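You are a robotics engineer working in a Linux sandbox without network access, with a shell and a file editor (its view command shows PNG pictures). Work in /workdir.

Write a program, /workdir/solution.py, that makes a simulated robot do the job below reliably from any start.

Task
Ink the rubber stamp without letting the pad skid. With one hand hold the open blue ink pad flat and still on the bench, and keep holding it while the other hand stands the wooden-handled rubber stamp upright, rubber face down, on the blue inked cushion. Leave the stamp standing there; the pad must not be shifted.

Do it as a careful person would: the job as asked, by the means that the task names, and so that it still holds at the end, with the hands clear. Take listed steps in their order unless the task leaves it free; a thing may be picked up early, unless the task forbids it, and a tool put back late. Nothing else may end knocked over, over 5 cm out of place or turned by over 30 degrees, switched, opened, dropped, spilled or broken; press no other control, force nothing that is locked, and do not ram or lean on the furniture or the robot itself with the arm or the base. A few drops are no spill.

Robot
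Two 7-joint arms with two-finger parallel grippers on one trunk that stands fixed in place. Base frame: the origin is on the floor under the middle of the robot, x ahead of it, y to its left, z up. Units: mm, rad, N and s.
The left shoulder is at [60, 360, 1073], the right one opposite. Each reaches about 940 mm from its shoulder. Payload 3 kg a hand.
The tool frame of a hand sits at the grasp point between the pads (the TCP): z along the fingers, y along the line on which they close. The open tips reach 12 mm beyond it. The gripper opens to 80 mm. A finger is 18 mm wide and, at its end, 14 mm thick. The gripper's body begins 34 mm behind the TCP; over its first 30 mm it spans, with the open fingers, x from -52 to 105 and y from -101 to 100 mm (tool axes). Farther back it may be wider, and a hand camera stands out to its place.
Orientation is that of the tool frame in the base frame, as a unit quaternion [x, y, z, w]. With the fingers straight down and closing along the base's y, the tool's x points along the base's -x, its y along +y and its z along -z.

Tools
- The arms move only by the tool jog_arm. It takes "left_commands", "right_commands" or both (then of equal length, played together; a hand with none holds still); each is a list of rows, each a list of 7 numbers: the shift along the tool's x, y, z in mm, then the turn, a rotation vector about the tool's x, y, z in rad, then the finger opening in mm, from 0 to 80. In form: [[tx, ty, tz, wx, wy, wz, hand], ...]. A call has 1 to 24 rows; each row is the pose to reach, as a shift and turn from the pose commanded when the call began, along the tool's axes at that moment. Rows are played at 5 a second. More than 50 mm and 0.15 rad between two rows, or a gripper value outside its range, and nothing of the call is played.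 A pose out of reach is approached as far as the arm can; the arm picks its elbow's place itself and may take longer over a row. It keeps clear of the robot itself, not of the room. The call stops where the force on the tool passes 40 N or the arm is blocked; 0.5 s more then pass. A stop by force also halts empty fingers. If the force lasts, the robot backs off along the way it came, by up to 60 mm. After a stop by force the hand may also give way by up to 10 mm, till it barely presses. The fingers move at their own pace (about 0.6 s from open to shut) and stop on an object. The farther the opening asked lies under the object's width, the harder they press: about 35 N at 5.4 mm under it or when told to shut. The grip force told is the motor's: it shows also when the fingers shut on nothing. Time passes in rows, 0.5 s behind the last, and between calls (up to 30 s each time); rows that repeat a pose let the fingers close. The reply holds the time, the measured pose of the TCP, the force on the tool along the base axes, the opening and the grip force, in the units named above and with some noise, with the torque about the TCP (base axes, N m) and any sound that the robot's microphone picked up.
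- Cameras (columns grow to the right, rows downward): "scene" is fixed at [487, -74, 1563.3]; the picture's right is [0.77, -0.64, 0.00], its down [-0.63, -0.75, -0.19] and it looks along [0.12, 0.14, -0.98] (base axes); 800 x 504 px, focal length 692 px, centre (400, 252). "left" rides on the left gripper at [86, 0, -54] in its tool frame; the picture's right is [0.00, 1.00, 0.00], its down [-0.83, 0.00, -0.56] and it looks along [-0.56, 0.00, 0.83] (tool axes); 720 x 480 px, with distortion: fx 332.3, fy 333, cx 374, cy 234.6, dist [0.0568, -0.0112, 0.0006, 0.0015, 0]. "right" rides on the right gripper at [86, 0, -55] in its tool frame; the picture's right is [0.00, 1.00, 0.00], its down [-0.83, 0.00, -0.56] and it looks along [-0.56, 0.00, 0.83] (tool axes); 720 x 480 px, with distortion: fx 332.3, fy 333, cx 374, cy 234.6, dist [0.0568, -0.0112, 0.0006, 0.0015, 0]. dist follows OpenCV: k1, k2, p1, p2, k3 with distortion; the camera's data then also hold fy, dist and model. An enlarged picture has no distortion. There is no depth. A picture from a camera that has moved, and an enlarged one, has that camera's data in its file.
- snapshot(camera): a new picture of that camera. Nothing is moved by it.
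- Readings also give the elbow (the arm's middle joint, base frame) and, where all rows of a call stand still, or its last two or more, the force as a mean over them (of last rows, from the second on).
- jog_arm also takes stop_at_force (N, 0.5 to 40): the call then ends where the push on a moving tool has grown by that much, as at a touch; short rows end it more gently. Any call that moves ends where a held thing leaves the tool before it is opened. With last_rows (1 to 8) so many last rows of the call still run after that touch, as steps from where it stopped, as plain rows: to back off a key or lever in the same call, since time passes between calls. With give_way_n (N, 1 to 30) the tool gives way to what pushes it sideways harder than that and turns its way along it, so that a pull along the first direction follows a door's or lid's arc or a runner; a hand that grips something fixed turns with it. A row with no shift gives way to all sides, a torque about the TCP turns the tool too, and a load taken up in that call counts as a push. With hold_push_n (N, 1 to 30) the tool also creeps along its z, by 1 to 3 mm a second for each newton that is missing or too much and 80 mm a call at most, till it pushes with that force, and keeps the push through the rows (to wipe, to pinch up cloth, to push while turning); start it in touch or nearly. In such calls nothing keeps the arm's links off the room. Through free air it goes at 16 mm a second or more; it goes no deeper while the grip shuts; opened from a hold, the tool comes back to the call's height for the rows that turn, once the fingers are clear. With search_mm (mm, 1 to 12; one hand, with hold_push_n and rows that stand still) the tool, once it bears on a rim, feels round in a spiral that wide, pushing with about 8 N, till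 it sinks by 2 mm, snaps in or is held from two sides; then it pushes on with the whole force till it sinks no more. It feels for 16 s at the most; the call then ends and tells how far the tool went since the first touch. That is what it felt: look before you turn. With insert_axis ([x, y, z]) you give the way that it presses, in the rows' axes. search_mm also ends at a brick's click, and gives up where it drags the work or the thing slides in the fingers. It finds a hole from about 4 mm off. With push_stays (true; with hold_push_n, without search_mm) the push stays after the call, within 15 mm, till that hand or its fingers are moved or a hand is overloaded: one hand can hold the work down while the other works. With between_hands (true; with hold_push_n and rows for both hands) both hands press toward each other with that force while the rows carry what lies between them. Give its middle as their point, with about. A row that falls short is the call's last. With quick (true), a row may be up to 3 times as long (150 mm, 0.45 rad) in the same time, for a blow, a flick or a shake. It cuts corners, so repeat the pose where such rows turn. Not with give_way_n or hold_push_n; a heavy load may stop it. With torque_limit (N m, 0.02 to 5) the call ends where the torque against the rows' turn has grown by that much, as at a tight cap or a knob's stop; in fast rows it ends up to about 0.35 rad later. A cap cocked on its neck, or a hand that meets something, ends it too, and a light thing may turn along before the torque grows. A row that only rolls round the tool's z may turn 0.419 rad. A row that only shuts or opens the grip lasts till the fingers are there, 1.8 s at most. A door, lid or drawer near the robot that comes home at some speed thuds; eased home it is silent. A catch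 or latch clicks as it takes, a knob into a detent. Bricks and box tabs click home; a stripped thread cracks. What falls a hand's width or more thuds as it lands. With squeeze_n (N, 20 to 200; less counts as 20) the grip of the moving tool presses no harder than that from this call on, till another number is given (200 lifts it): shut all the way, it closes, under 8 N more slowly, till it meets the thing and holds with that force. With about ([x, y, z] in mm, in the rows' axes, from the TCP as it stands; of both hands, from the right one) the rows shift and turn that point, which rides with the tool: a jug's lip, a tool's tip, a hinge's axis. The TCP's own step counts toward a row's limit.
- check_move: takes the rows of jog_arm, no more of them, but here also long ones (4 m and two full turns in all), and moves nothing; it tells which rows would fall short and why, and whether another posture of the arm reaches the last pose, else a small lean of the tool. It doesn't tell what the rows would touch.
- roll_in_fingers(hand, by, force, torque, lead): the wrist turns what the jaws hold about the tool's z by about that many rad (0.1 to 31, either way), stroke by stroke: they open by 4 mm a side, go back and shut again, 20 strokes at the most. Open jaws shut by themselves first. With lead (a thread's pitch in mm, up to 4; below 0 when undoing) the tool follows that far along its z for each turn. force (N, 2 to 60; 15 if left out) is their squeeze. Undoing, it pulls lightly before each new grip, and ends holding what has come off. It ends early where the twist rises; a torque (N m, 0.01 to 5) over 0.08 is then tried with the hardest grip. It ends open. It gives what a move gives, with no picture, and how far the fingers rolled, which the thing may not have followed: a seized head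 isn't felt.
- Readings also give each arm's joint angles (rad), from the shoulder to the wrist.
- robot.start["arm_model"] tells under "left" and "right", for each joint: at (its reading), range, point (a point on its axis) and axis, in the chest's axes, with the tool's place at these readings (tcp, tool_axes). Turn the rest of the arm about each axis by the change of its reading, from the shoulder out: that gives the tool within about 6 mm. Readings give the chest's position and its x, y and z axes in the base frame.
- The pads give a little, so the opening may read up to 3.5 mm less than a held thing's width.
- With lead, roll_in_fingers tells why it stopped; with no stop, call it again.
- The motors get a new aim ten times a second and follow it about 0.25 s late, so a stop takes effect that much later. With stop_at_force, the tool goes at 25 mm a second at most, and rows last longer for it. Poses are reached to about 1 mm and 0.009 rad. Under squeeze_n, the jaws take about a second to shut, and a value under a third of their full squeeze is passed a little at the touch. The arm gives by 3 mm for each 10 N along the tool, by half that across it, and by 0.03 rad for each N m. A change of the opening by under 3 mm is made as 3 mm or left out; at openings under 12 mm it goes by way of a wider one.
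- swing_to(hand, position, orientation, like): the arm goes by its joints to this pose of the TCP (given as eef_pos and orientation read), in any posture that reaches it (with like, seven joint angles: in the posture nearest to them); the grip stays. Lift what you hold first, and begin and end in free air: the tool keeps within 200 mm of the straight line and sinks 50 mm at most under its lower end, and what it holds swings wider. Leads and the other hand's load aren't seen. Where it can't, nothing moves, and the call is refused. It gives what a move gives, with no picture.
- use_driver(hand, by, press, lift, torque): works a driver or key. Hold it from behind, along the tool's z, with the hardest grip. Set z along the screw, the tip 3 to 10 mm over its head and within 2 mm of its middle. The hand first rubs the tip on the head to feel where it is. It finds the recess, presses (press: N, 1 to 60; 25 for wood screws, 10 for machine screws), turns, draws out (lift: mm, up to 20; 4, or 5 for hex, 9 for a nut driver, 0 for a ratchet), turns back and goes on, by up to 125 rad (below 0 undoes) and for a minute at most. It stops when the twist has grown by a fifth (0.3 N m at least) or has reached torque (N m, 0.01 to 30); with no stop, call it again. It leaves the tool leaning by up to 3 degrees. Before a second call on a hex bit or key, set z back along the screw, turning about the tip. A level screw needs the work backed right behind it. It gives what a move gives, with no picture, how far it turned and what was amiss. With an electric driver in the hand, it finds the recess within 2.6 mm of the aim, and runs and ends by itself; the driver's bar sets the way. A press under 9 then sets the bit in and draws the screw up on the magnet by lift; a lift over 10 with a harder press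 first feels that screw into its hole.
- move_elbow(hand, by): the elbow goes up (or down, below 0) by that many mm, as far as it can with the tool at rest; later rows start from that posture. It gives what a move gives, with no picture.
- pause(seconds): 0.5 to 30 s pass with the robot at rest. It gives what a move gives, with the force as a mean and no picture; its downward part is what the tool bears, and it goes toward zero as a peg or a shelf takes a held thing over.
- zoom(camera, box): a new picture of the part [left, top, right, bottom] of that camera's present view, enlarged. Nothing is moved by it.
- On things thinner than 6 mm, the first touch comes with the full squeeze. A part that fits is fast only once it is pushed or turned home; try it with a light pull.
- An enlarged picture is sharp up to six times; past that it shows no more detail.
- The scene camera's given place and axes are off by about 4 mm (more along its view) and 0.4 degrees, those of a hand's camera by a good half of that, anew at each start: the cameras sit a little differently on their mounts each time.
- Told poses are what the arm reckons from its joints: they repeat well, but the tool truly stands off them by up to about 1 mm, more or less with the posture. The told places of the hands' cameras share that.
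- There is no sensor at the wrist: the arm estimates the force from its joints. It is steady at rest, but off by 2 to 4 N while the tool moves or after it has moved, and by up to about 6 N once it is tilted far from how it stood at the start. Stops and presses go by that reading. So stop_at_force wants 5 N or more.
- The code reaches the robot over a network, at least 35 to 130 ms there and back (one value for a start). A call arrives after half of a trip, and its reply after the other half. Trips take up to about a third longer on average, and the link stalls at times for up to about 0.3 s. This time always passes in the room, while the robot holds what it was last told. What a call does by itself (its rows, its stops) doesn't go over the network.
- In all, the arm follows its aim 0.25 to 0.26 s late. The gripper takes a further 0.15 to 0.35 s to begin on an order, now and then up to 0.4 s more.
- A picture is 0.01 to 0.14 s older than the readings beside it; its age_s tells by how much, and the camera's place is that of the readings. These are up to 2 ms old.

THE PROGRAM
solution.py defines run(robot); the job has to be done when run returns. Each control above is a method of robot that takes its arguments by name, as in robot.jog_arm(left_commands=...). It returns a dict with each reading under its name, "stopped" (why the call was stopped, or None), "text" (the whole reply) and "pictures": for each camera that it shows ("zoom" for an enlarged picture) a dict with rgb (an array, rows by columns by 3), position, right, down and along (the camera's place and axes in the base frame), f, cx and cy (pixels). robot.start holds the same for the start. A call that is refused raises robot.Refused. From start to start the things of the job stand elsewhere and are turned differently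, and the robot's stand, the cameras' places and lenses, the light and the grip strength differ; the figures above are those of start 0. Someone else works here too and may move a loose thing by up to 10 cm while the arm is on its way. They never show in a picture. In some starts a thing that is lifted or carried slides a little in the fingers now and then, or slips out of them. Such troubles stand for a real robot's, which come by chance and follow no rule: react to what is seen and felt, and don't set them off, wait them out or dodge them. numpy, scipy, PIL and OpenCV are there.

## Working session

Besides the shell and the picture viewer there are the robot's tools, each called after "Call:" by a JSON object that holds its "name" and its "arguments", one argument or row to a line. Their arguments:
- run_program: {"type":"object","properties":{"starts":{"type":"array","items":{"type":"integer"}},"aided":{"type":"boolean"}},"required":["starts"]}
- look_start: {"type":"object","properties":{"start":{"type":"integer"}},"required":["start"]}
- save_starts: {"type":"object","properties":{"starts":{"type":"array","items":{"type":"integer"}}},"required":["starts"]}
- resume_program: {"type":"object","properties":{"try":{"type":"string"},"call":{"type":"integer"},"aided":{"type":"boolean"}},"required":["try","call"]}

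Start 0 reads:
time: 0.0
left_eef_pos: [634.5, 227.5, 995.3]
left_orientation: [0.0, 1.0, 0.0, 0.0]
left_wrist_force: [0.0, 0.0, 0.0]
left_wrist_torque: [0.0, 0.0, 0.0]
left_gripper_width: 80.0
left_grip_force: 0.1
left_joint angles: [0.147, 0.204, 0.084, 2.009, -0.021, 0.929, 0.241]
left_elbow: [202.0, 332.0, 1366.0]
right_eef_pos: [506.3, -189.6, 932.3]
right_orientation: [0.001, 1.0, 0.0, -0.001]
right_wrist_force: [0.0, 0.0, 0.0]
right_wrist_torque: [0.0, 0.0, 0.0]
right_gripper_width: 80.0
right_grip_force: 0.1
right_joint angles: [0.258, 0.01, 0.106, 2.457, -0.002, 0.674, 0.367]
right_elbow: [139.9, -330.0, 1388.1]
chest position: [0.1, 0.1, 1073.0]
chest axes: [[1.0, 0.0, 0.0], [0.0, 1.0, 0.0], [0.0, 0.0, 1.0]]
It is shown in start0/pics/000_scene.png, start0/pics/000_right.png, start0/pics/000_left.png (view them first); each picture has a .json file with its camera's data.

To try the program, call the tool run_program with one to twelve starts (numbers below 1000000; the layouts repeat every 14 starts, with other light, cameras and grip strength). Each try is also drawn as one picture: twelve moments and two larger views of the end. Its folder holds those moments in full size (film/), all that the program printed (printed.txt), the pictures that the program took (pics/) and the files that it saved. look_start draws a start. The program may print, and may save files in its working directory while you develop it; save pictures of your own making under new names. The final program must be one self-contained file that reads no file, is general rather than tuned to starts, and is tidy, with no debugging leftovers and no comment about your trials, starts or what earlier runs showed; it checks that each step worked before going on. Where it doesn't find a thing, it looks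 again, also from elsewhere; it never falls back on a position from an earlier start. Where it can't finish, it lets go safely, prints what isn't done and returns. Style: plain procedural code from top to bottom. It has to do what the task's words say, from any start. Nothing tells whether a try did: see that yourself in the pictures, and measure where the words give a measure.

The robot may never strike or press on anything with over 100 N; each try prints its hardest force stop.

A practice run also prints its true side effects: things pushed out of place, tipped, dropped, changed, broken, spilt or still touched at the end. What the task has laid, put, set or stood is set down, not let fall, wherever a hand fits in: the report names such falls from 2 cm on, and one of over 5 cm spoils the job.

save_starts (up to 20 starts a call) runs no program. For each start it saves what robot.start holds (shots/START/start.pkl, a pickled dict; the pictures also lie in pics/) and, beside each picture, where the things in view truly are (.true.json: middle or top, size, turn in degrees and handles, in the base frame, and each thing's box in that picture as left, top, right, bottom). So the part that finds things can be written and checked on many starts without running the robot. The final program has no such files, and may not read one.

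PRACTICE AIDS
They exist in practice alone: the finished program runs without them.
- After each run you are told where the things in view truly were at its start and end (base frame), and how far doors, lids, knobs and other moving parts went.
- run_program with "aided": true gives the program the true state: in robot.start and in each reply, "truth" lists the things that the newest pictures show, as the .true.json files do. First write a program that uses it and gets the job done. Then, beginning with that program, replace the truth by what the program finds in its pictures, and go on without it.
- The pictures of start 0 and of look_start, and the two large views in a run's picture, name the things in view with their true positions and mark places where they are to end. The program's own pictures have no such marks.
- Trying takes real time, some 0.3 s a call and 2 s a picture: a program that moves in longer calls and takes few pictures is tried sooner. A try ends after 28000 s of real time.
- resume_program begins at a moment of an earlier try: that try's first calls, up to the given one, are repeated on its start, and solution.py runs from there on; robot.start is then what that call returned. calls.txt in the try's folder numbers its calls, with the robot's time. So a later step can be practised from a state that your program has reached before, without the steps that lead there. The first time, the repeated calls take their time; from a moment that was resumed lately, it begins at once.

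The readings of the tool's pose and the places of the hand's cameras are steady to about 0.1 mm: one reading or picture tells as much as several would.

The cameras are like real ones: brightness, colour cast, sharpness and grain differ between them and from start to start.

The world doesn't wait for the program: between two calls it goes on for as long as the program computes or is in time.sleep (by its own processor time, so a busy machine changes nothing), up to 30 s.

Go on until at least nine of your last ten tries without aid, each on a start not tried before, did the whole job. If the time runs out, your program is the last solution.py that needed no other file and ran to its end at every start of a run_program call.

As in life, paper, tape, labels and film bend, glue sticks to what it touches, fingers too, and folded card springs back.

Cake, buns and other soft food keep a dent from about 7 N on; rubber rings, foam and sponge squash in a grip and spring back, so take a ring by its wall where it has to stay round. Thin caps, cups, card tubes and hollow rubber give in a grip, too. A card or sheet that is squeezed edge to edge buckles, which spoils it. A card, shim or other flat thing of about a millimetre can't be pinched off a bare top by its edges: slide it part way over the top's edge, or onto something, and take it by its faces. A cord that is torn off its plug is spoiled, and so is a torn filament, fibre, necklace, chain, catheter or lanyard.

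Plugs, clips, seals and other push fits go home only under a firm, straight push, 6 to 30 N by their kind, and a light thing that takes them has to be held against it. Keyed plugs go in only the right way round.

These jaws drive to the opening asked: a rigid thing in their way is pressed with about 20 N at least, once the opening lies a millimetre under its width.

```bash
cd /workdir; ls -laR . | head -50; cat start0/pics/*.json
```

```text
.:
total 16
drwxr-xr-x  4 agent agent 4096 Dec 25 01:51 .
drwxr-xr-x 22 root  root  4096 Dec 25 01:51 ..
drwxr-xr-x  2 agent agent 4096 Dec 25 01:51 pics
drwxr-xr-x  3 agent agent 4096 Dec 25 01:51 start0

./pics:
total 8
drwxr-xr-x 2 agent agent 4096 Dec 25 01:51 .
drwxr-xr-x 4 agent agent 4096 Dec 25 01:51 ..

./start0:
total 12
drwxr-xr-x 3 agent agent 4096 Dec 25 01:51 .
drwxr-xr-x 4 agent agent 4096 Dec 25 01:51 ..
drwxr-xr-x 2 agent agent 4096 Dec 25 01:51 pics

./start0/pics:
total 1336
drwxr-xr-x 2 agent agent   4096 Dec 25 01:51 .
drwxr-xr-x 3 agent agent   4096 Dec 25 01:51 ..
-rw-r--r-- 1 agent agent    272 Jan  1  1970 000_left.json
-rw-r--r-- 1 agent agent 456525 Jan  1  1970 000_left.png
-rw-r--r-- 1 agent agent    272 Jan  1  1970 000_right.json
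-rw-r--r-- 1 agent agent 407530 Jan  1  1970 000_right.png
-rw-r--r-- 1 agent agent    195 Jan  1  1970 000_scene.json
-rw-r--r-- 1 agent agent 475305 Jan  1  1970 000_scene.png
{"position": [548.7, 227.6, 1049.5], "right": [0.0016, 1.0, -0.001], "down": [0.8268, -0.0008, 0.5624], "along": [0.5624, -0.0017, -0.8268], "f": 332.3, "cx": 374.0, "cy": 234.6, "fy": 333.0, "dist": [0.0568, -0.0112, 0.0006, 0.0015, 0], "model": "radial", "age_s": 0.086}{"position": [421.0, -189.7, 986.9], "right": [0.0023, 1.0, -0.0017], "down": [0.8276, -0.001, 0.5614], "along": [0.5614, -0.0027, -0.8276], "f": 332.3, "cx": 374.0, "cy": 234.6, "fy": 333.0, "dist": [0.0568, -0.0112, 0.0006, 0.0015, 0], "model": "radial", "age_s": 0.096}{"position": [487.0, -74.0, 1563.3], "right": [0.7658, -0.6431, 0.0], "down": [-0.6318, -0.7525, -0.186], "along": [0.1196, 0.1424, -0.9826], "f": 692.4, "cx": 400.0, "cy": 252.0, "age_s": 0.083}
```

View /workdir/start0/pics/000_scene.png

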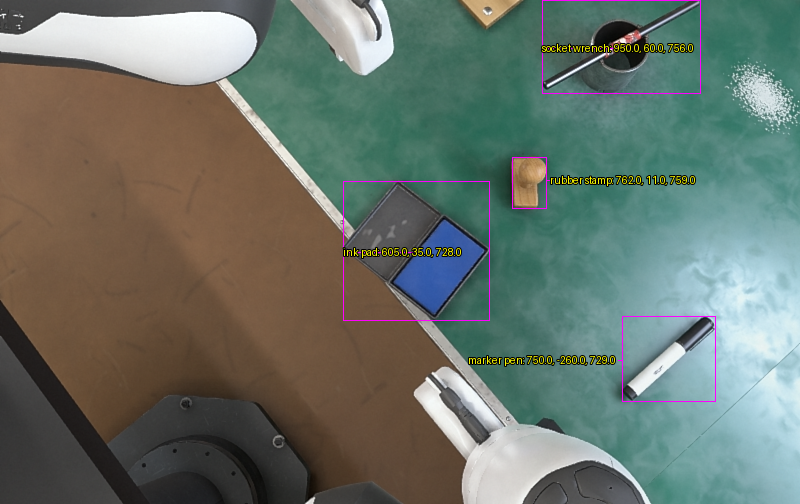

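View /workdir/start0/pics/000_right.png

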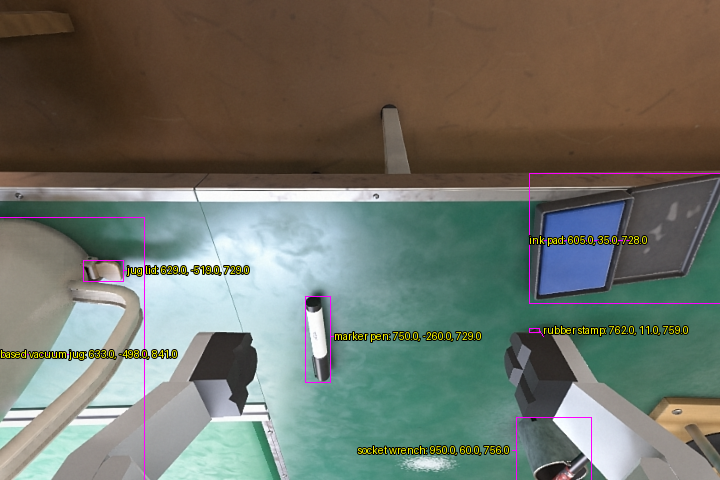

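View /workdir/start0/pics/000_left.png

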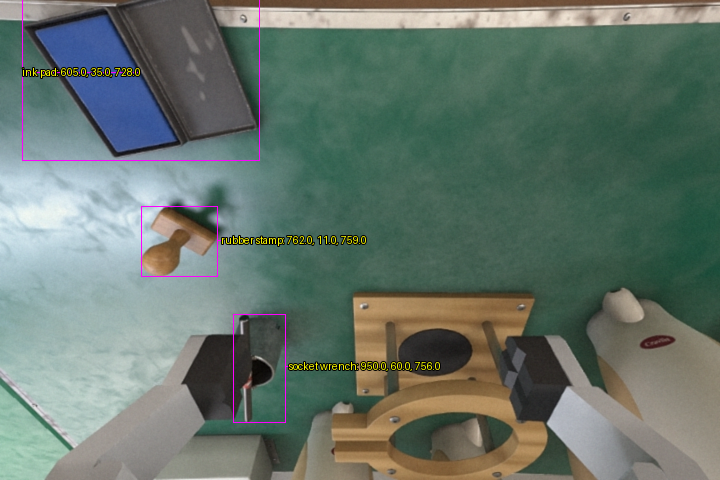

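Call:
{"name": "save_starts", "arguments": {
  "starts": [0,1,2,3,4,5,6,7,8,9,10,11,12,13,14,15,16,17,18,19]
}}

```text
shots/0: start.pkl, pics/000_scene.true.json, pics/000_right.true.json, pics/000_left.true.json
shots/1: start.pkl, pics/000_scene.true.json, pics/000_right.true.json, pics/000_left.true.json
shots/2: start.pkl, pics/000_scene.true.json, pics/000_right.true.json, pics/000_left.true.json
shots/3: start.pkl, pics/000_scene.true.json, pics/000_right.true.json, pics/000_left.true.json
shots/4: start.pkl, pics/000_scene.true.json, pics/000_right.true.json, pics/000_left.true.json
shots/5: start.pkl, pics/000_scene.true.json, pics/000_right.true.json, pics/000_left.true.json
shots/6: start.pkl, pics/000_scene.true.json, pics/000_right.true.json, pics/000_left.true.json
shots/7: start.pkl, pics/000_scene.true.json, pics/000_right.true.json, pics/000_left.true.json
shots/8: start.pkl, pics/000_scene.true.json, pics/000_right.true.json, pics/000_left.true.json
shots/9: start.pkl, pics/000_scene.true.json, pics/000_right.true.json, pics/000_left.true.json
shots/10: start.pkl, pics/000_scene.true.json, pics/000_right.true.json, pics/000_left.true.json
shots/11: start.pkl, pics/000_scene.true.json, pics/000_right.true.json, pics/000_left.true.json
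shots/12: start.pkl, pics/000_scene.true.json, pics/000_right.true.json, pics/000_left.true.json
shots/13: start.pkl, pics/000_scene.true.json, pics/000_right.true.json, pics/000_left.true.json
shots/14: start.pkl, pics/000_scene.true.json, pics/000_right.true.json, pics/000_left.true.json
shots/15: start.pkl, pics/000_scene.true.json, pics/000_right.true.json, pics/000_left.true.json
shots/16: start.pkl, pics/000_scene.true.json, pics/000_right.true.json, pics/000_left.true.json
shots/17: start.pkl, pics/000_scene.true.json, pics/000_right.true.json, pics/000_left.true.json
shots/18: start.pkl, pics/000_scene.true.json, pics/000_right.true.json, pics/000_left.true.json
shots/19: start.pkl, pics/000_scene.true.json, pics/000_right.true.json, pics/000_left.true.json
```

```bash
cd /workdir; ls shots/0 shots/0/pics; cat shots/0/pics/000_scene.true.json; echo; python3 -c "
import pickle
s=pickle.load(open('shots/0/start.pkl','rb'))
for k,v in s.items():
    if k=='pictures':
        for c,p in v.items(): print(c,{a:(b if a!='rgb' else b.shape) for a,b in p.items()})
    else: print(k,v)
"; nproc; python3 -V; pip list 2>/dev/null
```

```text
shots/0:
pics
start.pkl

shots/0/pics:
000_left.json
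000_left.png
000_left.true.json
000_right.json
000_right.png
000_right.true.json
000_scene.json
000_scene.png
000_scene.true.json
{"time_s": 0.0, "things": [{"name": "ink pad", "centre": [605.0, 35.0, 728.0], "size": [110.0, 144.0, 16.0], "yaw": 11.0, "tilt": 0, "foot_top_z": [720.0, 737.0], "box": [343, 181, 489, 320]}, {"name": "rubber stamp", "centre": [762.0, 11.0, 759.0], "size": [62.0, 32.0, 78.0], "yaw": 49.0, "tilt": 0, "foot_top_z": [720.0, 798.0], "handles": [[762.0, 11.0, 781.0]], "box": [512, 157, 546, 208]}, {"name": "ink pad", "top": [612.0, -1.0, 734.0], "size": [96.0, 58.0], "yaw": 11.0}, {"name": "marker pen", "centre": [750.0, -260.0, 729.0], "size": [135.0, 20.0, 18.0], "yaw": 0.0, "tilt": 0, "foot_top_z": [720.0, 738.0], "box": [622, 316, 715, 401]}, {"name": "based vacuum jug", "centre": [633.0, -498.0, 841.0], "size": [205.0, 155.0, 242.0], "yaw": 78.0, "tilt": 0, "foot_top_z": [720.0, 962.0], "handles": [[653.0, -406.0, 827.0]]}, {"name": "jug lid", "centre": [629.0, -519.0, 729.0], "handles": [[642.0, -455.0, 721.0]], "moves": "turns", "axis": [0.98, -0.21, 0.0], "pivot": [638.0, -473.0, 725.0], "now": 0.0, "shut_open": [0.0, 70.0]}, {"name": "socket wrench", "centre": [950.0, 60.0, 756.0], "size": [220.0, 70.0, 72.0], "yaw": -10.0, "tilt": 0, "foot_top_z": [720.0, 792.0], "handles": [[1022.0, 47.0, 786.0], [878.0, 73.0, 786.0]], "box": [542, 0, 700, 93]}]}
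stopped None
text time: 0.0
left_eef_pos: [634.5, 227.5, 995.3]
left_orientation: [0.0, 1.0, 0.0, 0.0]
left_wrist_force: [0.0, 0.0, 0.0]
left_wrist_torque: [0.0, 0.0, 0.0]
left_gripper_width: 80.0
left_grip_force: 0.1
left_joint angles: [0.147, 0.204, 0.084, 2.009, -0.021, 0.929, 0.241]
left_elbow: [202.0, 332.0, 1366.0]
right_eef_pos: [506.3, -189.6, 932.3]
right_orientation: [0.001, 1.0, 0.0, -0.001]
right_wrist_force: [0.0, 0.0, 0.0]
right_wrist_torque: [0.0, 0.0, 0.0]
right_gripper_width: 80.0
right_grip_force: 0.1
right_joint angles: [0.258, 0.01, 0.106, 2.457, -0.002, 0.674, 0.367]
right_elbow: [139.9, -330.0, 1388.1]
chest position: [0.1, 0.1, 1073.0]
chest axes: [[1.0, 0.0, 0.0], [0.0, 1.0, 0.0], [0.0, 0.0, 1.0]]
time 0.0
left_eef_pos [634.5, 227.5, 995.3]
left_orientation [0.0, 1.0, 0.0, 0.0]
left_wrist_force [0.0, 0.0, 0.0]
left_wrist_torque [0.0, 0.0, 0.0]
left_gripper_width 80.0
left_grip_force 0.1
left_joint angles [0.147, 0.204, 0.084, 2.009, -0.021, 0.929, 0.241]
left_elbow [202.0, 332.0, 1366.0]
right_eef_pos [506.3, -189.6, 932.3]
right_orientation [0.001, 1.0, 0.0, -0.001]
right_wrist_force [0.0, 0.0, 0.0]
right_wrist_torque [0.0, 0.0, 0.0]
right_gripper_width 80.0
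right_grip_force 0.1
right_joint angles [0.258, 0.01, 0.106, 2.457, -0.002, 0.674, 0.367]
right_elbow [139.9, -330.0, 1388.1]
chest position [0.1, 0.1, 1073.0]
chest axes [[1.0, 0.0, 0.0], [0.0, 1.0, 0.0], [0.0, 0.0, 1.0]]
scene {'position': array([ 487. ,  -74. , 1563.3]), 'right': array([ 0.7658, -0.6431,  0.    ]), 'down': array([-0.6318, -0.7525, -0.186 ]), 'along': array([ 0.1196,  0.1424, -0.9826]), 'f': 692.4, 'cx': 400.0, 'cy': 252.0, 'age_s': 0.083, 'rgb': (504, 800, 3)}
right {'position': array([ 421. , -189.7,  986.9]), 'right': array([ 0.0023,  1.    , -0.0017]), 'down': array([ 0.8276, -0.001 ,  0.5614]), 'along': array([ 0.5614, -0.0027, -0.8276]), 'f': 332.3, 'cx': 374.0, 'cy': 234.6, 'fy': 333.0, 'dist': array([ 0.0568, -0.0112,  0.0006,  0.0015,  0.    ]), 'model': 'radial', 'age_s': 0.096, 'rgb': (480, 720, 3)}
left {'position': array([ 548.7,  227.6, 1049.5]), 'right': array([ 0.0016,  1.    , -0.001 ]), 'down': array([ 8.268e-01, -8.000e-04,  5.624e-01]), 'along': array([ 0.5624, -0.0017, -0.8268]), 'f': 332.3, 'cx': 374.0, 'cy': 234.6, 'fy': 333.0, 'dist': array([ 0.0568, -0.0112,  0.0006,  0.0015,  0.    ]), 'model': 'radial', 'age_s': 0.086, 'rgb': (480, 720, 3)}
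arm_model {'left': {'at': [0.14626, 0.20351, 0.08395, 2.0094, -0.02164, 0.92921, 0.2412], 'range': [[-2.86234, 2.86234], [-1.72788, 1.72788], [-2.86234, 2.86234], [0.10472, 3.03687], [-2.86234, 2.86234], [-0.57596, 3.12414], [-3.64774, 2.07694]], 'point': [[60.0, 360.0, 0.0], [60.0, 360.0, 0.0], [123.2, 350.7, 309.5], [201.8, 332.1, 292.9], [549.0, 248.5, 129.2], [549.0, 248.5, 129.2], [634.5, 227.5, 22.3]], 'axis': [[0.0, 0.0, -1.0], [0.1458, 0.9893, 0.0], [-0.2, 0.0295, -0.9794], [0.2266, 0.9738, -0.017], [-0.7781, 0.1915, 0.5982], [0.2392, 0.971, 0.0003], [-0.0004, -0.0003, 1.0]], 'slides': [False, False, False, False, False, False, False], 'tcp': [634.5, 227.5, -77.7], 'tool_axes': [[-1.0, 0.0004, -0.0004], [0.0004, 1.0, 0.0003], [0.0004, 0.0003, -1.0]]}, 'right': {'at': [0.25761, 0.01117, 0.10716, 2.45725, -0.00175, 0.67422, 0.36739], 'range': [[-2.86234, 2.86234], [-1.72788, 1.72788], [-2.86234, 2.86234], [0.10472, 3.03687], [-2.86234, 2.86234], [-0.57596, 3.12414], [-3.64774, 2.07694]], 'point': [[60.0, -360.0, 0.0], [60.0, -360.0, 0.0], [63.4, -359.1, 316.0], [140.5, -329.7, 315.1], [424.3, -221.0, 66.3], [424.3, -221.0, 66.3], [506.4, -189.5, -40.8]], 'axis': [[0.0, 0.0, 1.0], [-0.2547, 0.967, 0.0], [0.0107, 0.0028, 0.9999], [-0.3568, 0.9342, 0.0012], [0.5822, 0.2233, -0.7818], [-0.3581, 0.9337, 0.0001], [-0.0009, -0.0003, -1.0]], 'slides': [False, False, False, False, False, False, False], 'tcp': [506.3, -189.5, -140.8], 'tool_axes': [[-1.0, 0.0011, 0.0009], [0.0011, 1.0, -0.0003], [-0.0009, -0.0003, -1.0]]}}
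2
Python 3.13.15
```

```bash
cd /workdir; python3 -c "
import pickle,json
import numpy as np
from PIL import Image, ImageDraw
ims=[]
for i in range(20):
    s=pickle.load(open(f'shots/{i}/start.pkl','rb'))
    t=json.load(open(f'shots/{i}/pics/000_scene.true.json'))
    print(i,s['left_eef_pos'],s['right_eef_pos'],s['chest position'],s['pictures']['scene']['position'],s['pictures']['scene']['f'])
    for th in t['things']:
        if th['name'] in('ink pad','rubber stamp'): print('    ',{k:v for k,v in th.items() if k!='box'})
    print('    ',[(th['name'],th.get('centre'),th.get('size')) for th in t['things'] if th['name'] not in('ink pad','rubber stamp')])
    im=Image.fromarray(s['pictures']['scene']['rgb']); ImageDraw.Draw(im).text((5,5),str(i),fill=(255,0,0),font_size=30); ims.append(im)
for k in range(0,20,4):
    M=Image.new('RGB',(1600,1008))
    for j in range(4): M.paste(ims[k+j],((j%2)*800,(j//2)*504))
    M.save(f'pics/m{k}.png')
"
```

```text
0 [634.5, 227.5, 995.3] [506.3, -189.6, 932.3] [0.1, 0.1, 1073.0] [ 487.   -74.  1563.3] 692.4
     {'name': 'ink pad', 'centre': [605.0, 35.0, 728.0], 'size': [110.0, 144.0, 16.0], 'yaw': 11.0, 'tilt': 0, 'foot_top_z': [720.0, 737.0]}
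     {'name': 'rubber stamp', 'centre': [762.0, 11.0, 759.0], 'size': [62.0, 32.0, 78.0], 'yaw': 49.0, 'tilt': 0, 'foot_top_z': [720.0, 798.0], 'handles': [[762.0, 11.0, 781.0]]}
     {'name': 'ink pad', 'top': [612.0, -1.0, 734.0], 'size': [96.0, 58.0], 'yaw': 11.0}
     [('marker pen', [750.0, -260.0, 729.0], [135.0, 20.0, 18.0]), ('based vacuum jug', [633.0, -498.0, 841.0], [205.0, 155.0, 242.0]), ('jug lid', [629.0, -519.0, 729.0], None), ('socket wrench', [950.0, 60.0, 756.0], [220.0, 70.0, 72.0])]
1 [588.6, 377.8, 958.2] [674.4, -177.1, 1017.0] [-0.0, -0.0, 1073.0] [ 693.1  175.7 1636.3] 692.4
     {'name': 'ink pad', 'centre': [715.0, 26.0, 728.0], 'size': [110.0, 144.0, 16.0], 'yaw': 88.0, 'tilt': 0, 'foot_top_z': [720.0, 737.0]}
     {'name': 'rubber stamp', 'centre': [726.0, 158.0, 759.0], 'size': [62.0, 32.0, 78.0], 'yaw': 64.0, 'tilt': 0, 'foot_top_z': [720.0, 798.0], 'handles': [[726.0, 158.0, 781.0]]}
     {'name': 'ink pad', 'top': [751.0, 25.0, 734.0], 'size': [96.0, 58.0], 'yaw': 88.0}
     [('marker pen', [850.0, -260.0, 729.0], [135.0, 20.0, 18.0]), ('based vacuum jug', [733.0, -498.0, 841.0], [205.0, 155.0, 242.0])]
2 [628.4, 223.3, 958.3] [480.0, -209.1, 964.1] [-0.0, 0.1, 1073.0] [ 912.9  102.7 1572.7] 692.4
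     {'name': 'ink pad', 'centre': [790.0, -49.0, 728.0], 'size': [110.0, 144.0, 16.0], 'yaw': -89.0, 'tilt': 0, 'foot_top_z': [720.0, 736.0]}
     {'name': 'rubber stamp', 'centre': [706.0, 73.0, 759.0], 'size': [62.0, 32.0, 78.0], 'yaw': -74.0, 'tilt': 0, 'foot_top_z': [720.0, 798.0], 'handles': [[706.0, 73.0, 781.0]]}
     {'name': 'ink pad', 'top': [754.0, -50.0, 734.0], 'size': [96.0, 58.0], 'yaw': -89.0}
     [('marker pen', [800.0, -310.0, 729.0], [135.0, 20.0, 18.0]), ('based vacuum jug', [683.0, -548.0, 841.0], [205.0, 155.0, 242.0])]
3 [496.0, 157.1, 984.6] [582.9, -273.8, 1015.7] [0.1, 0.1, 1073.1] [ 753.2 -222.7 1574. ] 599.3
     {'name': 'ink pad', 'centre': [709.0, -118.0, 728.0], 'size': [110.0, 144.0, 16.0], 'yaw': -64.0, 'tilt': 0, 'foot_top_z': [720.0, 736.0]}
     {'name': 'rubber stamp', 'centre': [678.0, 46.0, 759.0], 'size': [62.0, 32.0, 78.0], 'yaw': -131.0, 'tilt': 0, 'foot_top_z': [720.0, 798.0], 'handles': [[678.0, 46.0, 781.0]]}
     {'name': 'ink pad', 'top': [676.0, -134.0, 734.0], 'size': [96.0, 58.0], 'yaw': -64.0}
     [('based vacuum jug', [683.0, -548.0, 841.0], [205.0, 155.0, 242.0]), ('marker pen', [800.0, -310.0, 729.0], [135.0, 20.0, 18.0]), ('jug lid', [679.0, -569.0, 729.0], None)]
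4 [479.4, 230.2, 947.5] [575.0, -297.1, 980.5] [0.1, 0.0, 1073.0] [ 799.3    5.6 1595.6] 638.6
     {'name': 'ink pad', 'centre': [710.0, -72.0, 728.0], 'size': [110.0, 144.0, 16.0], 'yaw': -23.0, 'tilt': 0, 'foot_top_z': [720.0, 736.0]}
     {'name': 'rubber stamp', 'centre': [647.0, 147.0, 759.0], 'size': [62.0, 32.0, 78.0], 'yaw': 170.0, 'tilt': 0, 'foot_top_z': [720.0, 798.0], 'handles': [[647.0, 147.0, 781.0]]}
     {'name': 'ink pad', 'top': [696.0, -105.0, 734.0], 'size': [96.0, 58.0], 'yaw': -23.0}
     [('jug base', [628.0, -522.0, 960.0], [144.0, 144.0, 28.0]), ('based vacuum jug', [633.0, -498.0, 841.0], [205.0, 155.0, 242.0]), ('marker pen', [750.0, -260.0, 729.0], [135.0, 20.0, 18.0]), ('jug lid', [629.0, -519.0, 729.0], None)]
5 [494.8, 277.6, 965.4] [626.0, -299.9, 1019.4] [0.0, 0.1, 1073.0] [ 653.    97.2 1675.2] 692.4
     {'name': 'ink pad', 'centre': [770.0, -71.0, 728.0], 'size': [110.0, 144.0, 16.0], 'yaw': 114.0, 'tilt': 0, 'foot_top_z': [720.0, 736.0]}
     {'name': 'rubber stamp', 'centre': [760.0, 218.0, 759.0], 'size': [62.0, 32.0, 78.0], 'yaw': 158.0, 'tilt': 0, 'foot_top_z': [720.0, 798.0], 'handles': [[760.0, 218.0, 781.0]]}
     {'name': 'ink pad', 'top': [803.0, -57.0, 734.0], 'size': [96.0, 58.0], 'yaw': 114.0}
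     [('jug base', [678.0, -572.0, 960.0], [144.0, 144.0, 28.0]), ('based vacuum jug', [683.0, -548.0, 841.0], [205.0, 155.0, 242.0]), ('marker pen', [800.0, -310.0, 729.0], [135.0, 20.0, 18.0]), ('jug lid', [679.0, -569.0, 729.0], None)]
6 [535.7, 261.4, 922.7] [626.3, -239.4, 960.0] [0.1, -0.0, 1072.9] [ 841.5 -110.  1575.6] 692.4
     {'name': 'ink pad', 'centre': [680.0, -55.0, 728.0], 'size': [110.0, 144.0, 16.0], 'yaw': 85.0, 'tilt': 0, 'foot_top_z': [720.0, 736.0]}
     {'name': 'rubber stamp', 'centre': [832.0, 172.0, 759.0], 'size': [62.0, 32.0, 78.0], 'yaw': 108.0, 'tilt': 0, 'foot_top_z': [720.0, 798.0], 'handles': [[832.0, 172.0, 781.0]]}
     {'name': 'ink pad', 'top': [716.0, -58.0, 734.0], 'size': [96.0, 58.0], 'yaw': 85.0}
     [('based vacuum jug', [683.0, -448.0, 841.0], [205.0, 155.0, 242.0]), ('marker pen', [800.0, -210.0, 729.0], [135.0, 20.0, 18.0]), ('jug lid', [679.0, -469.0, 729.0], None)]
7 [592.7, 364.7, 990.3] [622.5, -180.4, 979.0] [-0.1, 0.1, 1073.1] [ 594.1  227.3 1613.6] 692.4
     {'name': 'ink pad', 'centre': [735.0, 54.0, 728.0], 'size': [110.0, 144.0, 16.0], 'yaw': -137.0, 'tilt': 0, 'foot_top_z': [720.0, 736.0]}
     {'name': 'rubber stamp', 'centre': [665.0, 294.0, 759.0], 'size': [62.0, 32.0, 78.0], 'yaw': -148.0, 'tilt': 0, 'foot_top_z': [720.0, 798.0], 'handles': [[665.0, 294.0, 781.0]]}
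     {'name': 'ink pad', 'top': [710.0, 80.0, 734.0], 'size': [96.0, 58.0], 'yaw': -137.0}
     [('marker pen', [800.0, -260.0, 729.0], [135.0, 20.0, 18.0]), ('based vacuum jug', [683.0, -498.0, 841.0], [205.0, 155.0, 242.0]), ('jug lid', [679.0, -519.0, 729.0], None)]
8 [568.1, 238.0, 1005.6] [506.4, -197.4, 1016.8] [0.1, 0.1, 1073.1] [ 806.8   39.5 1649.5] 640.8
     {'name': 'ink pad', 'centre': [837.0, -14.0, 728.0], 'size': [110.0, 144.0, 16.0], 'yaw': 21.0, 'tilt': 0, 'foot_top_z': [720.0, 736.0]}
     {'name': 'rubber stamp', 'centre': [748.0, 164.0, 759.0], 'size': [62.0, 32.0, 78.0], 'yaw': 130.0, 'tilt': 0, 'foot_top_z': [720.0, 798.0], 'handles': [[748.0, 164.0, 781.0]]}
     {'name': 'ink pad', 'top': [850.0, -48.0, 734.0], 'size': [96.0, 58.0], 'yaw': 21.0}
     [('jug base', [728.0, -522.0, 960.0], [144.0, 144.0, 28.0]), ('based vacuum jug', [733.0, -498.0, 841.0], [205.0, 155.0, 242.0])]
9 [603.6, 321.1, 936.9] [582.5, -136.6, 1027.1] [0.0, -0.1, 1072.9] [ 717.4  -70.1 1611.8] 622.4
     {'name': 'ink pad', 'centre': [729.0, -18.0, 728.0], 'size': [110.0, 144.0, 16.0], 'yaw': 107.0, 'tilt': 0, 'foot_top_z': [720.0, 736.0]}
     {'name': 'rubber stamp', 'centre': [681.0, 209.0, 759.0], 'size': [62.0, 32.0, 78.0], 'yaw': 120.0, 'tilt': 0, 'foot_top_z': [720.0, 798.0], 'handles': [[681.0, 209.0, 781.0]]}
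     {'name': 'ink pad', 'top': [764.0, -7.0, 734.0], 'size': [96.0, 58.0], 'yaw': 107.0}
     [('marker pen', [800.0, -260.0, 729.0], [135.0, 20.0, 18.0]), ('based vacuum jug', [683.0, -498.0, 841.0], [205.0, 155.0, 242.0])]
10 [529.0, 363.4, 1020.7] [561.3, -27.8, 941.1] [-0.1, -0.1, 1072.9] [ 726.8  101.9 1586.4] 625.6
     {'name': 'ink pad', 'centre': [731.0, 178.0, 728.0], 'size': [110.0, 144.0, 16.0], 'yaw': -93.0, 'tilt': 0, 'foot_top_z': [720.0, 736.0]}
     {'name': 'rubber stamp', 'centre': [596.0, 242.0, 759.0], 'size': [62.0, 32.0, 78.0], 'yaw': -70.0, 'tilt': 0, 'foot_top_z': [720.0, 798.0], 'handles': [[596.0, 242.0, 781.0]]}
     {'name': 'ink pad', 'top': [695.0, 180.0, 734.0], 'size': [96.0, 58.0], 'yaw': -93.0}
     [('marker pen', [750.0, -210.0, 729.0], [135.0, 20.0, 18.0]), ('socket wrench', [950.0, 110.0, 756.0], [220.0, 70.0, 72.0])]
11 [577.5, 305.1, 1008.7] [571.2, -206.5, 942.7] [0.1, -0.2, 1072.9] [ 646.7  117.6 1669.4] 610.5
     {'name': 'ink pad', 'centre': [646.0, -117.0, 728.0], 'size': [110.0, 144.0, 16.0], 'yaw': 104.0, 'tilt': 0, 'foot_top_z': [720.0, 736.0]}
     {'name': 'rubber stamp', 'centre': [739.0, 348.0, 759.0], 'size': [62.0, 32.0, 78.0], 'yaw': -138.0, 'tilt': 0, 'foot_top_z': [720.0, 798.0], 'handles': [[739.0, 348.0, 781.0]]}
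     {'name': 'ink pad', 'top': [681.0, -109.0, 734.0], 'size': [96.0, 58.0], 'yaw': 104.0}
     [('marker pen', [750.0, -260.0, 729.0], [135.0, 20.0, 18.0]), ('based vacuum jug', [633.0, -498.0, 841.0], [205.0, 155.0, 242.0]), ('jug lid', [629.0, -519.0, 729.0], None)]
12 [491.4, 239.8, 996.3] [550.5, -225.3, 975.5] [0.1, -0.0, 1073.1] [ 826.1 -198.1 1598. ] 517.8
     {'name': 'ink pad', 'centre': [792.0, -76.0, 728.0], 'size': [110.0, 144.0, 16.0], 'yaw': 86.0, 'tilt': 0, 'foot_top_z': [720.0, 736.0]}
     {'name': 'rubber stamp', 'centre': [619.0, 197.0, 759.0], 'size': [62.0, 32.0, 78.0], 'yaw': 3.0, 'tilt': 0, 'foot_top_z': [720.0, 798.0], 'handles': [[619.0, 197.0, 781.0]]}
     {'name': 'ink pad', 'top': [828.0, -78.0, 734.0], 'size': [96.0, 58.0], 'yaw': 86.0}
     [('jug base', [628.0, -522.0, 960.0], [144.0, 144.0, 28.0]), ('marker pen', [750.0, -260.0, 729.0], [135.0, 20.0, 18.0]), ('based vacuum jug', [633.0, -498.0, 841.0], [205.0, 155.0, 242.0]), ('jug lid', [629.0, -519.0, 729.0], None)]
13 [572.0, 250.7, 951.3] [513.7, -277.6, 927.1] [0.0, -0.1, 1073.0] [ 505.   -99.1 1609.8] 692.4
     {'name': 'ink pad', 'centre': [714.0, -38.0, 728.0], 'size': [110.0, 144.0, 16.0], 'yaw': 34.0, 'tilt': 0, 'foot_top_z': [720.0, 737.0]}
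     {'name': 'rubber stamp', 'centre': [725.0, 104.0, 759.0], 'size': [62.0, 32.0, 78.0], 'yaw': 11.0, 'tilt': 0, 'foot_top_z': [720.0, 798.0], 'handles': [[725.0, 104.0, 781.0]]}
     {'name': 'ink pad', 'top': [735.0, -68.0, 734.0], 'size': [96.0, 58.0], 'yaw': 34.0}
     [('based vacuum jug', [733.0, -498.0, 841.0], [205.0, 155.0, 242.0]), ('jug lid', [729.0, -519.0, 729.0], None), ('marker pen', [850.0, -260.0, 729.0], [135.0, 20.0, 18.0])]
14 [657.0, 219.7, 932.1] [599.4, -289.0, 936.3] [-0.0, 0.1, 1073.1] [ 467.1 -195.9 1576.2] 692.4
     {'name': 'ink pad', 'centre': [605.0, 35.0, 728.0], 'size': [110.0, 144.0, 16.0], 'yaw': 11.0, 'tilt': 0, 'foot_top_z': [720.0, 737.0]}
     {'name': 'rubber stamp', 'centre': [762.0, 11.0, 759.0], 'size': [62.0, 32.0, 78.0], 'yaw': 49.0, 'tilt': 0, 'foot_top_z': [720.0, 798.0], 'handles': [[762.0, 11.0, 781.0]]}
     {'name': 'ink pad', 'top': [612.0, -1.0, 734.0], 'size': [96.0, 58.0], 'yaw': 11.0}
     [('based vacuum jug', [633.0, -498.0, 841.0], [205.0, 155.0, 242.0]), ('marker pen', [750.0, -260.0, 729.0], [135.0, 20.0, 18.0]), ('jug lid', [629.0, -519.0, 729.0], None), ('socket wrench', [950.0, 60.0, 756.0], [220.0, 70.0, 72.0])]
15 [490.9, 315.4, 924.4] [632.6, -210.4, 992.2] [0.2, -0.0, 1073.0] [ 922.3   53.2 1575.9] 692.4
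     {'name': 'ink pad', 'centre': [715.0, 26.0, 728.0], 'size': [110.0, 144.0, 16.0], 'yaw': 88.0, 'tilt': 0, 'foot_top_z': [720.0, 737.0]}
     {'name': 'rubber stamp', 'centre': [726.0, 158.0, 759.0], 'size': [62.0, 32.0, 78.0], 'yaw': 64.0, 'tilt': 0, 'foot_top_z': [720.0, 798.0], 'handles': [[726.0, 158.0, 781.0]]}
     {'name': 'ink pad', 'top': [751.0, 25.0, 734.0], 'size': [96.0, 58.0], 'yaw': 88.0}
     [('marker pen', [850.0, -260.0, 729.0], [135.0, 20.0, 18.0]), ('based vacuum jug', [733.0, -498.0, 841.0], [205.0, 155.0, 242.0]), ('jug lid', [729.0, -519.0, 729.0], None)]
16 [600.4, 216.1, 927.7] [634.0, -278.9, 938.7] [-0.1, 0.1, 1072.9] [ 437.5 -161.  1545.1] 692.4
     {'name': 'ink pad', 'centre': [790.0, -49.0, 728.0], 'size': [110.0, 144.0, 16.0], 'yaw': -89.0, 'tilt': 0, 'foot_top_z': [720.0, 736.0]}
     {'name': 'rubber stamp', 'centre': [706.0, 73.0, 759.0], 'size': [62.0, 32.0, 78.0], 'yaw': -74.0, 'tilt': 0, 'foot_top_z': [720.0, 798.0], 'handles': [[706.0, 73.0, 781.0]]}
     {'name': 'ink pad', 'top': [754.0, -50.0, 734.0], 'size': [96.0, 58.0], 'yaw': -89.0}
     [('marker pen', [800.0, -310.0, 729.0], [135.0, 20.0, 18.0]), ('based vacuum jug', [683.0, -548.0, 841.0], [205.0, 155.0, 242.0]), ('jug lid', [679.0, -569.0, 729.0], None)]
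17 [512.8, 173.0, 1022.6] [452.0, -290.5, 1018.4] [0.0, -0.1, 1073.0] [ 691.6  -97.9 1639.7] 661.3
     {'name': 'ink pad', 'centre': [709.0, -118.0, 728.0], 'size': [110.0, 144.0, 16.0], 'yaw': -64.0, 'tilt': 0, 'foot_top_z': [720.0, 736.0]}
     {'name': 'rubber stamp', 'centre': [678.0, 46.0, 759.0], 'size': [62.0, 32.0, 78.0], 'yaw': -131.0, 'tilt': 0, 'foot_top_z': [720.0, 798.0], 'handles': [[678.0, 46.0, 781.0]]}
     {'name': 'ink pad', 'top': [676.0, -134.0, 734.0], 'size': [96.0, 58.0], 'yaw': -64.0}
     [('jug base', [678.0, -572.0, 960.0], [144.0, 144.0, 28.0]), ('based vacuum jug', [683.0, -548.0, 841.0], [205.0, 155.0, 242.0])]
18 [523.4, 237.2, 956.5] [496.0, -203.4, 939.0] [-0.0, -0.3, 1073.0] [ 765.1  145.8 1602.7] 692.4
     {'name': 'ink pad', 'centre': [710.0, -72.0, 728.0], 'size': [110.0, 144.0, 16.0], 'yaw': -23.0, 'tilt': 0, 'foot_top_z': [720.0, 736.0]}
     {'name': 'rubber stamp', 'centre': [647.0, 147.0, 759.0], 'size': [62.0, 32.0, 78.0], 'yaw': 170.0, 'tilt': 0, 'foot_top_z': [720.0, 798.0], 'handles': [[647.0, 147.0, 781.0]]}
     {'name': 'ink pad', 'top': [696.0, -105.0, 734.0], 'size': [96.0, 58.0], 'yaw': -23.0}
     [('marker pen', [750.0, -260.0, 729.0], [135.0, 20.0, 18.0]), ('jug base', [628.0, -522.0, 960.0], [144.0, 144.0, 28.0]), ('based vacuum jug', [633.0, -498.0, 841.0], [205.0, 155.0, 242.0]), ('jug lid', [629.0, -519.0, 729.0], None)]
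19 [579.6, 256.3, 961.5] [624.8, -263.0, 926.2] [-0.2, 0.0, 1073.1] [ 771.7 -135.4 1605.4] 588.4
     {'name': 'ink pad', 'centre': [770.0, -71.0, 728.0], 'size': [110.0, 144.0, 16.0], 'yaw': 113.0, 'tilt': 0, 'foot_top_z': [720.0, 736.0]}
     {'name': 'rubber stamp', 'centre': [760.0, 218.0, 759.0], 'size': [62.0, 32.0, 78.0], 'yaw': 158.0, 'tilt': 0, 'foot_top_z': [720.0, 798.0], 'handles': [[760.0, 218.0, 781.0]]}
     {'name': 'ink pad', 'top': [803.0, -57.0, 734.0], 'size': [96.0, 58.0], 'yaw': 113.0}
     [('marker pen', [800.0, -310.0, 729.0], [135.0, 20.0, 18.0]), ('based vacuum jug', [683.0, -548.0, 841.0], [205.0, 155.0, 242.0]), ('jug lid', [679.0, -569.0, 729.0], None)]
```

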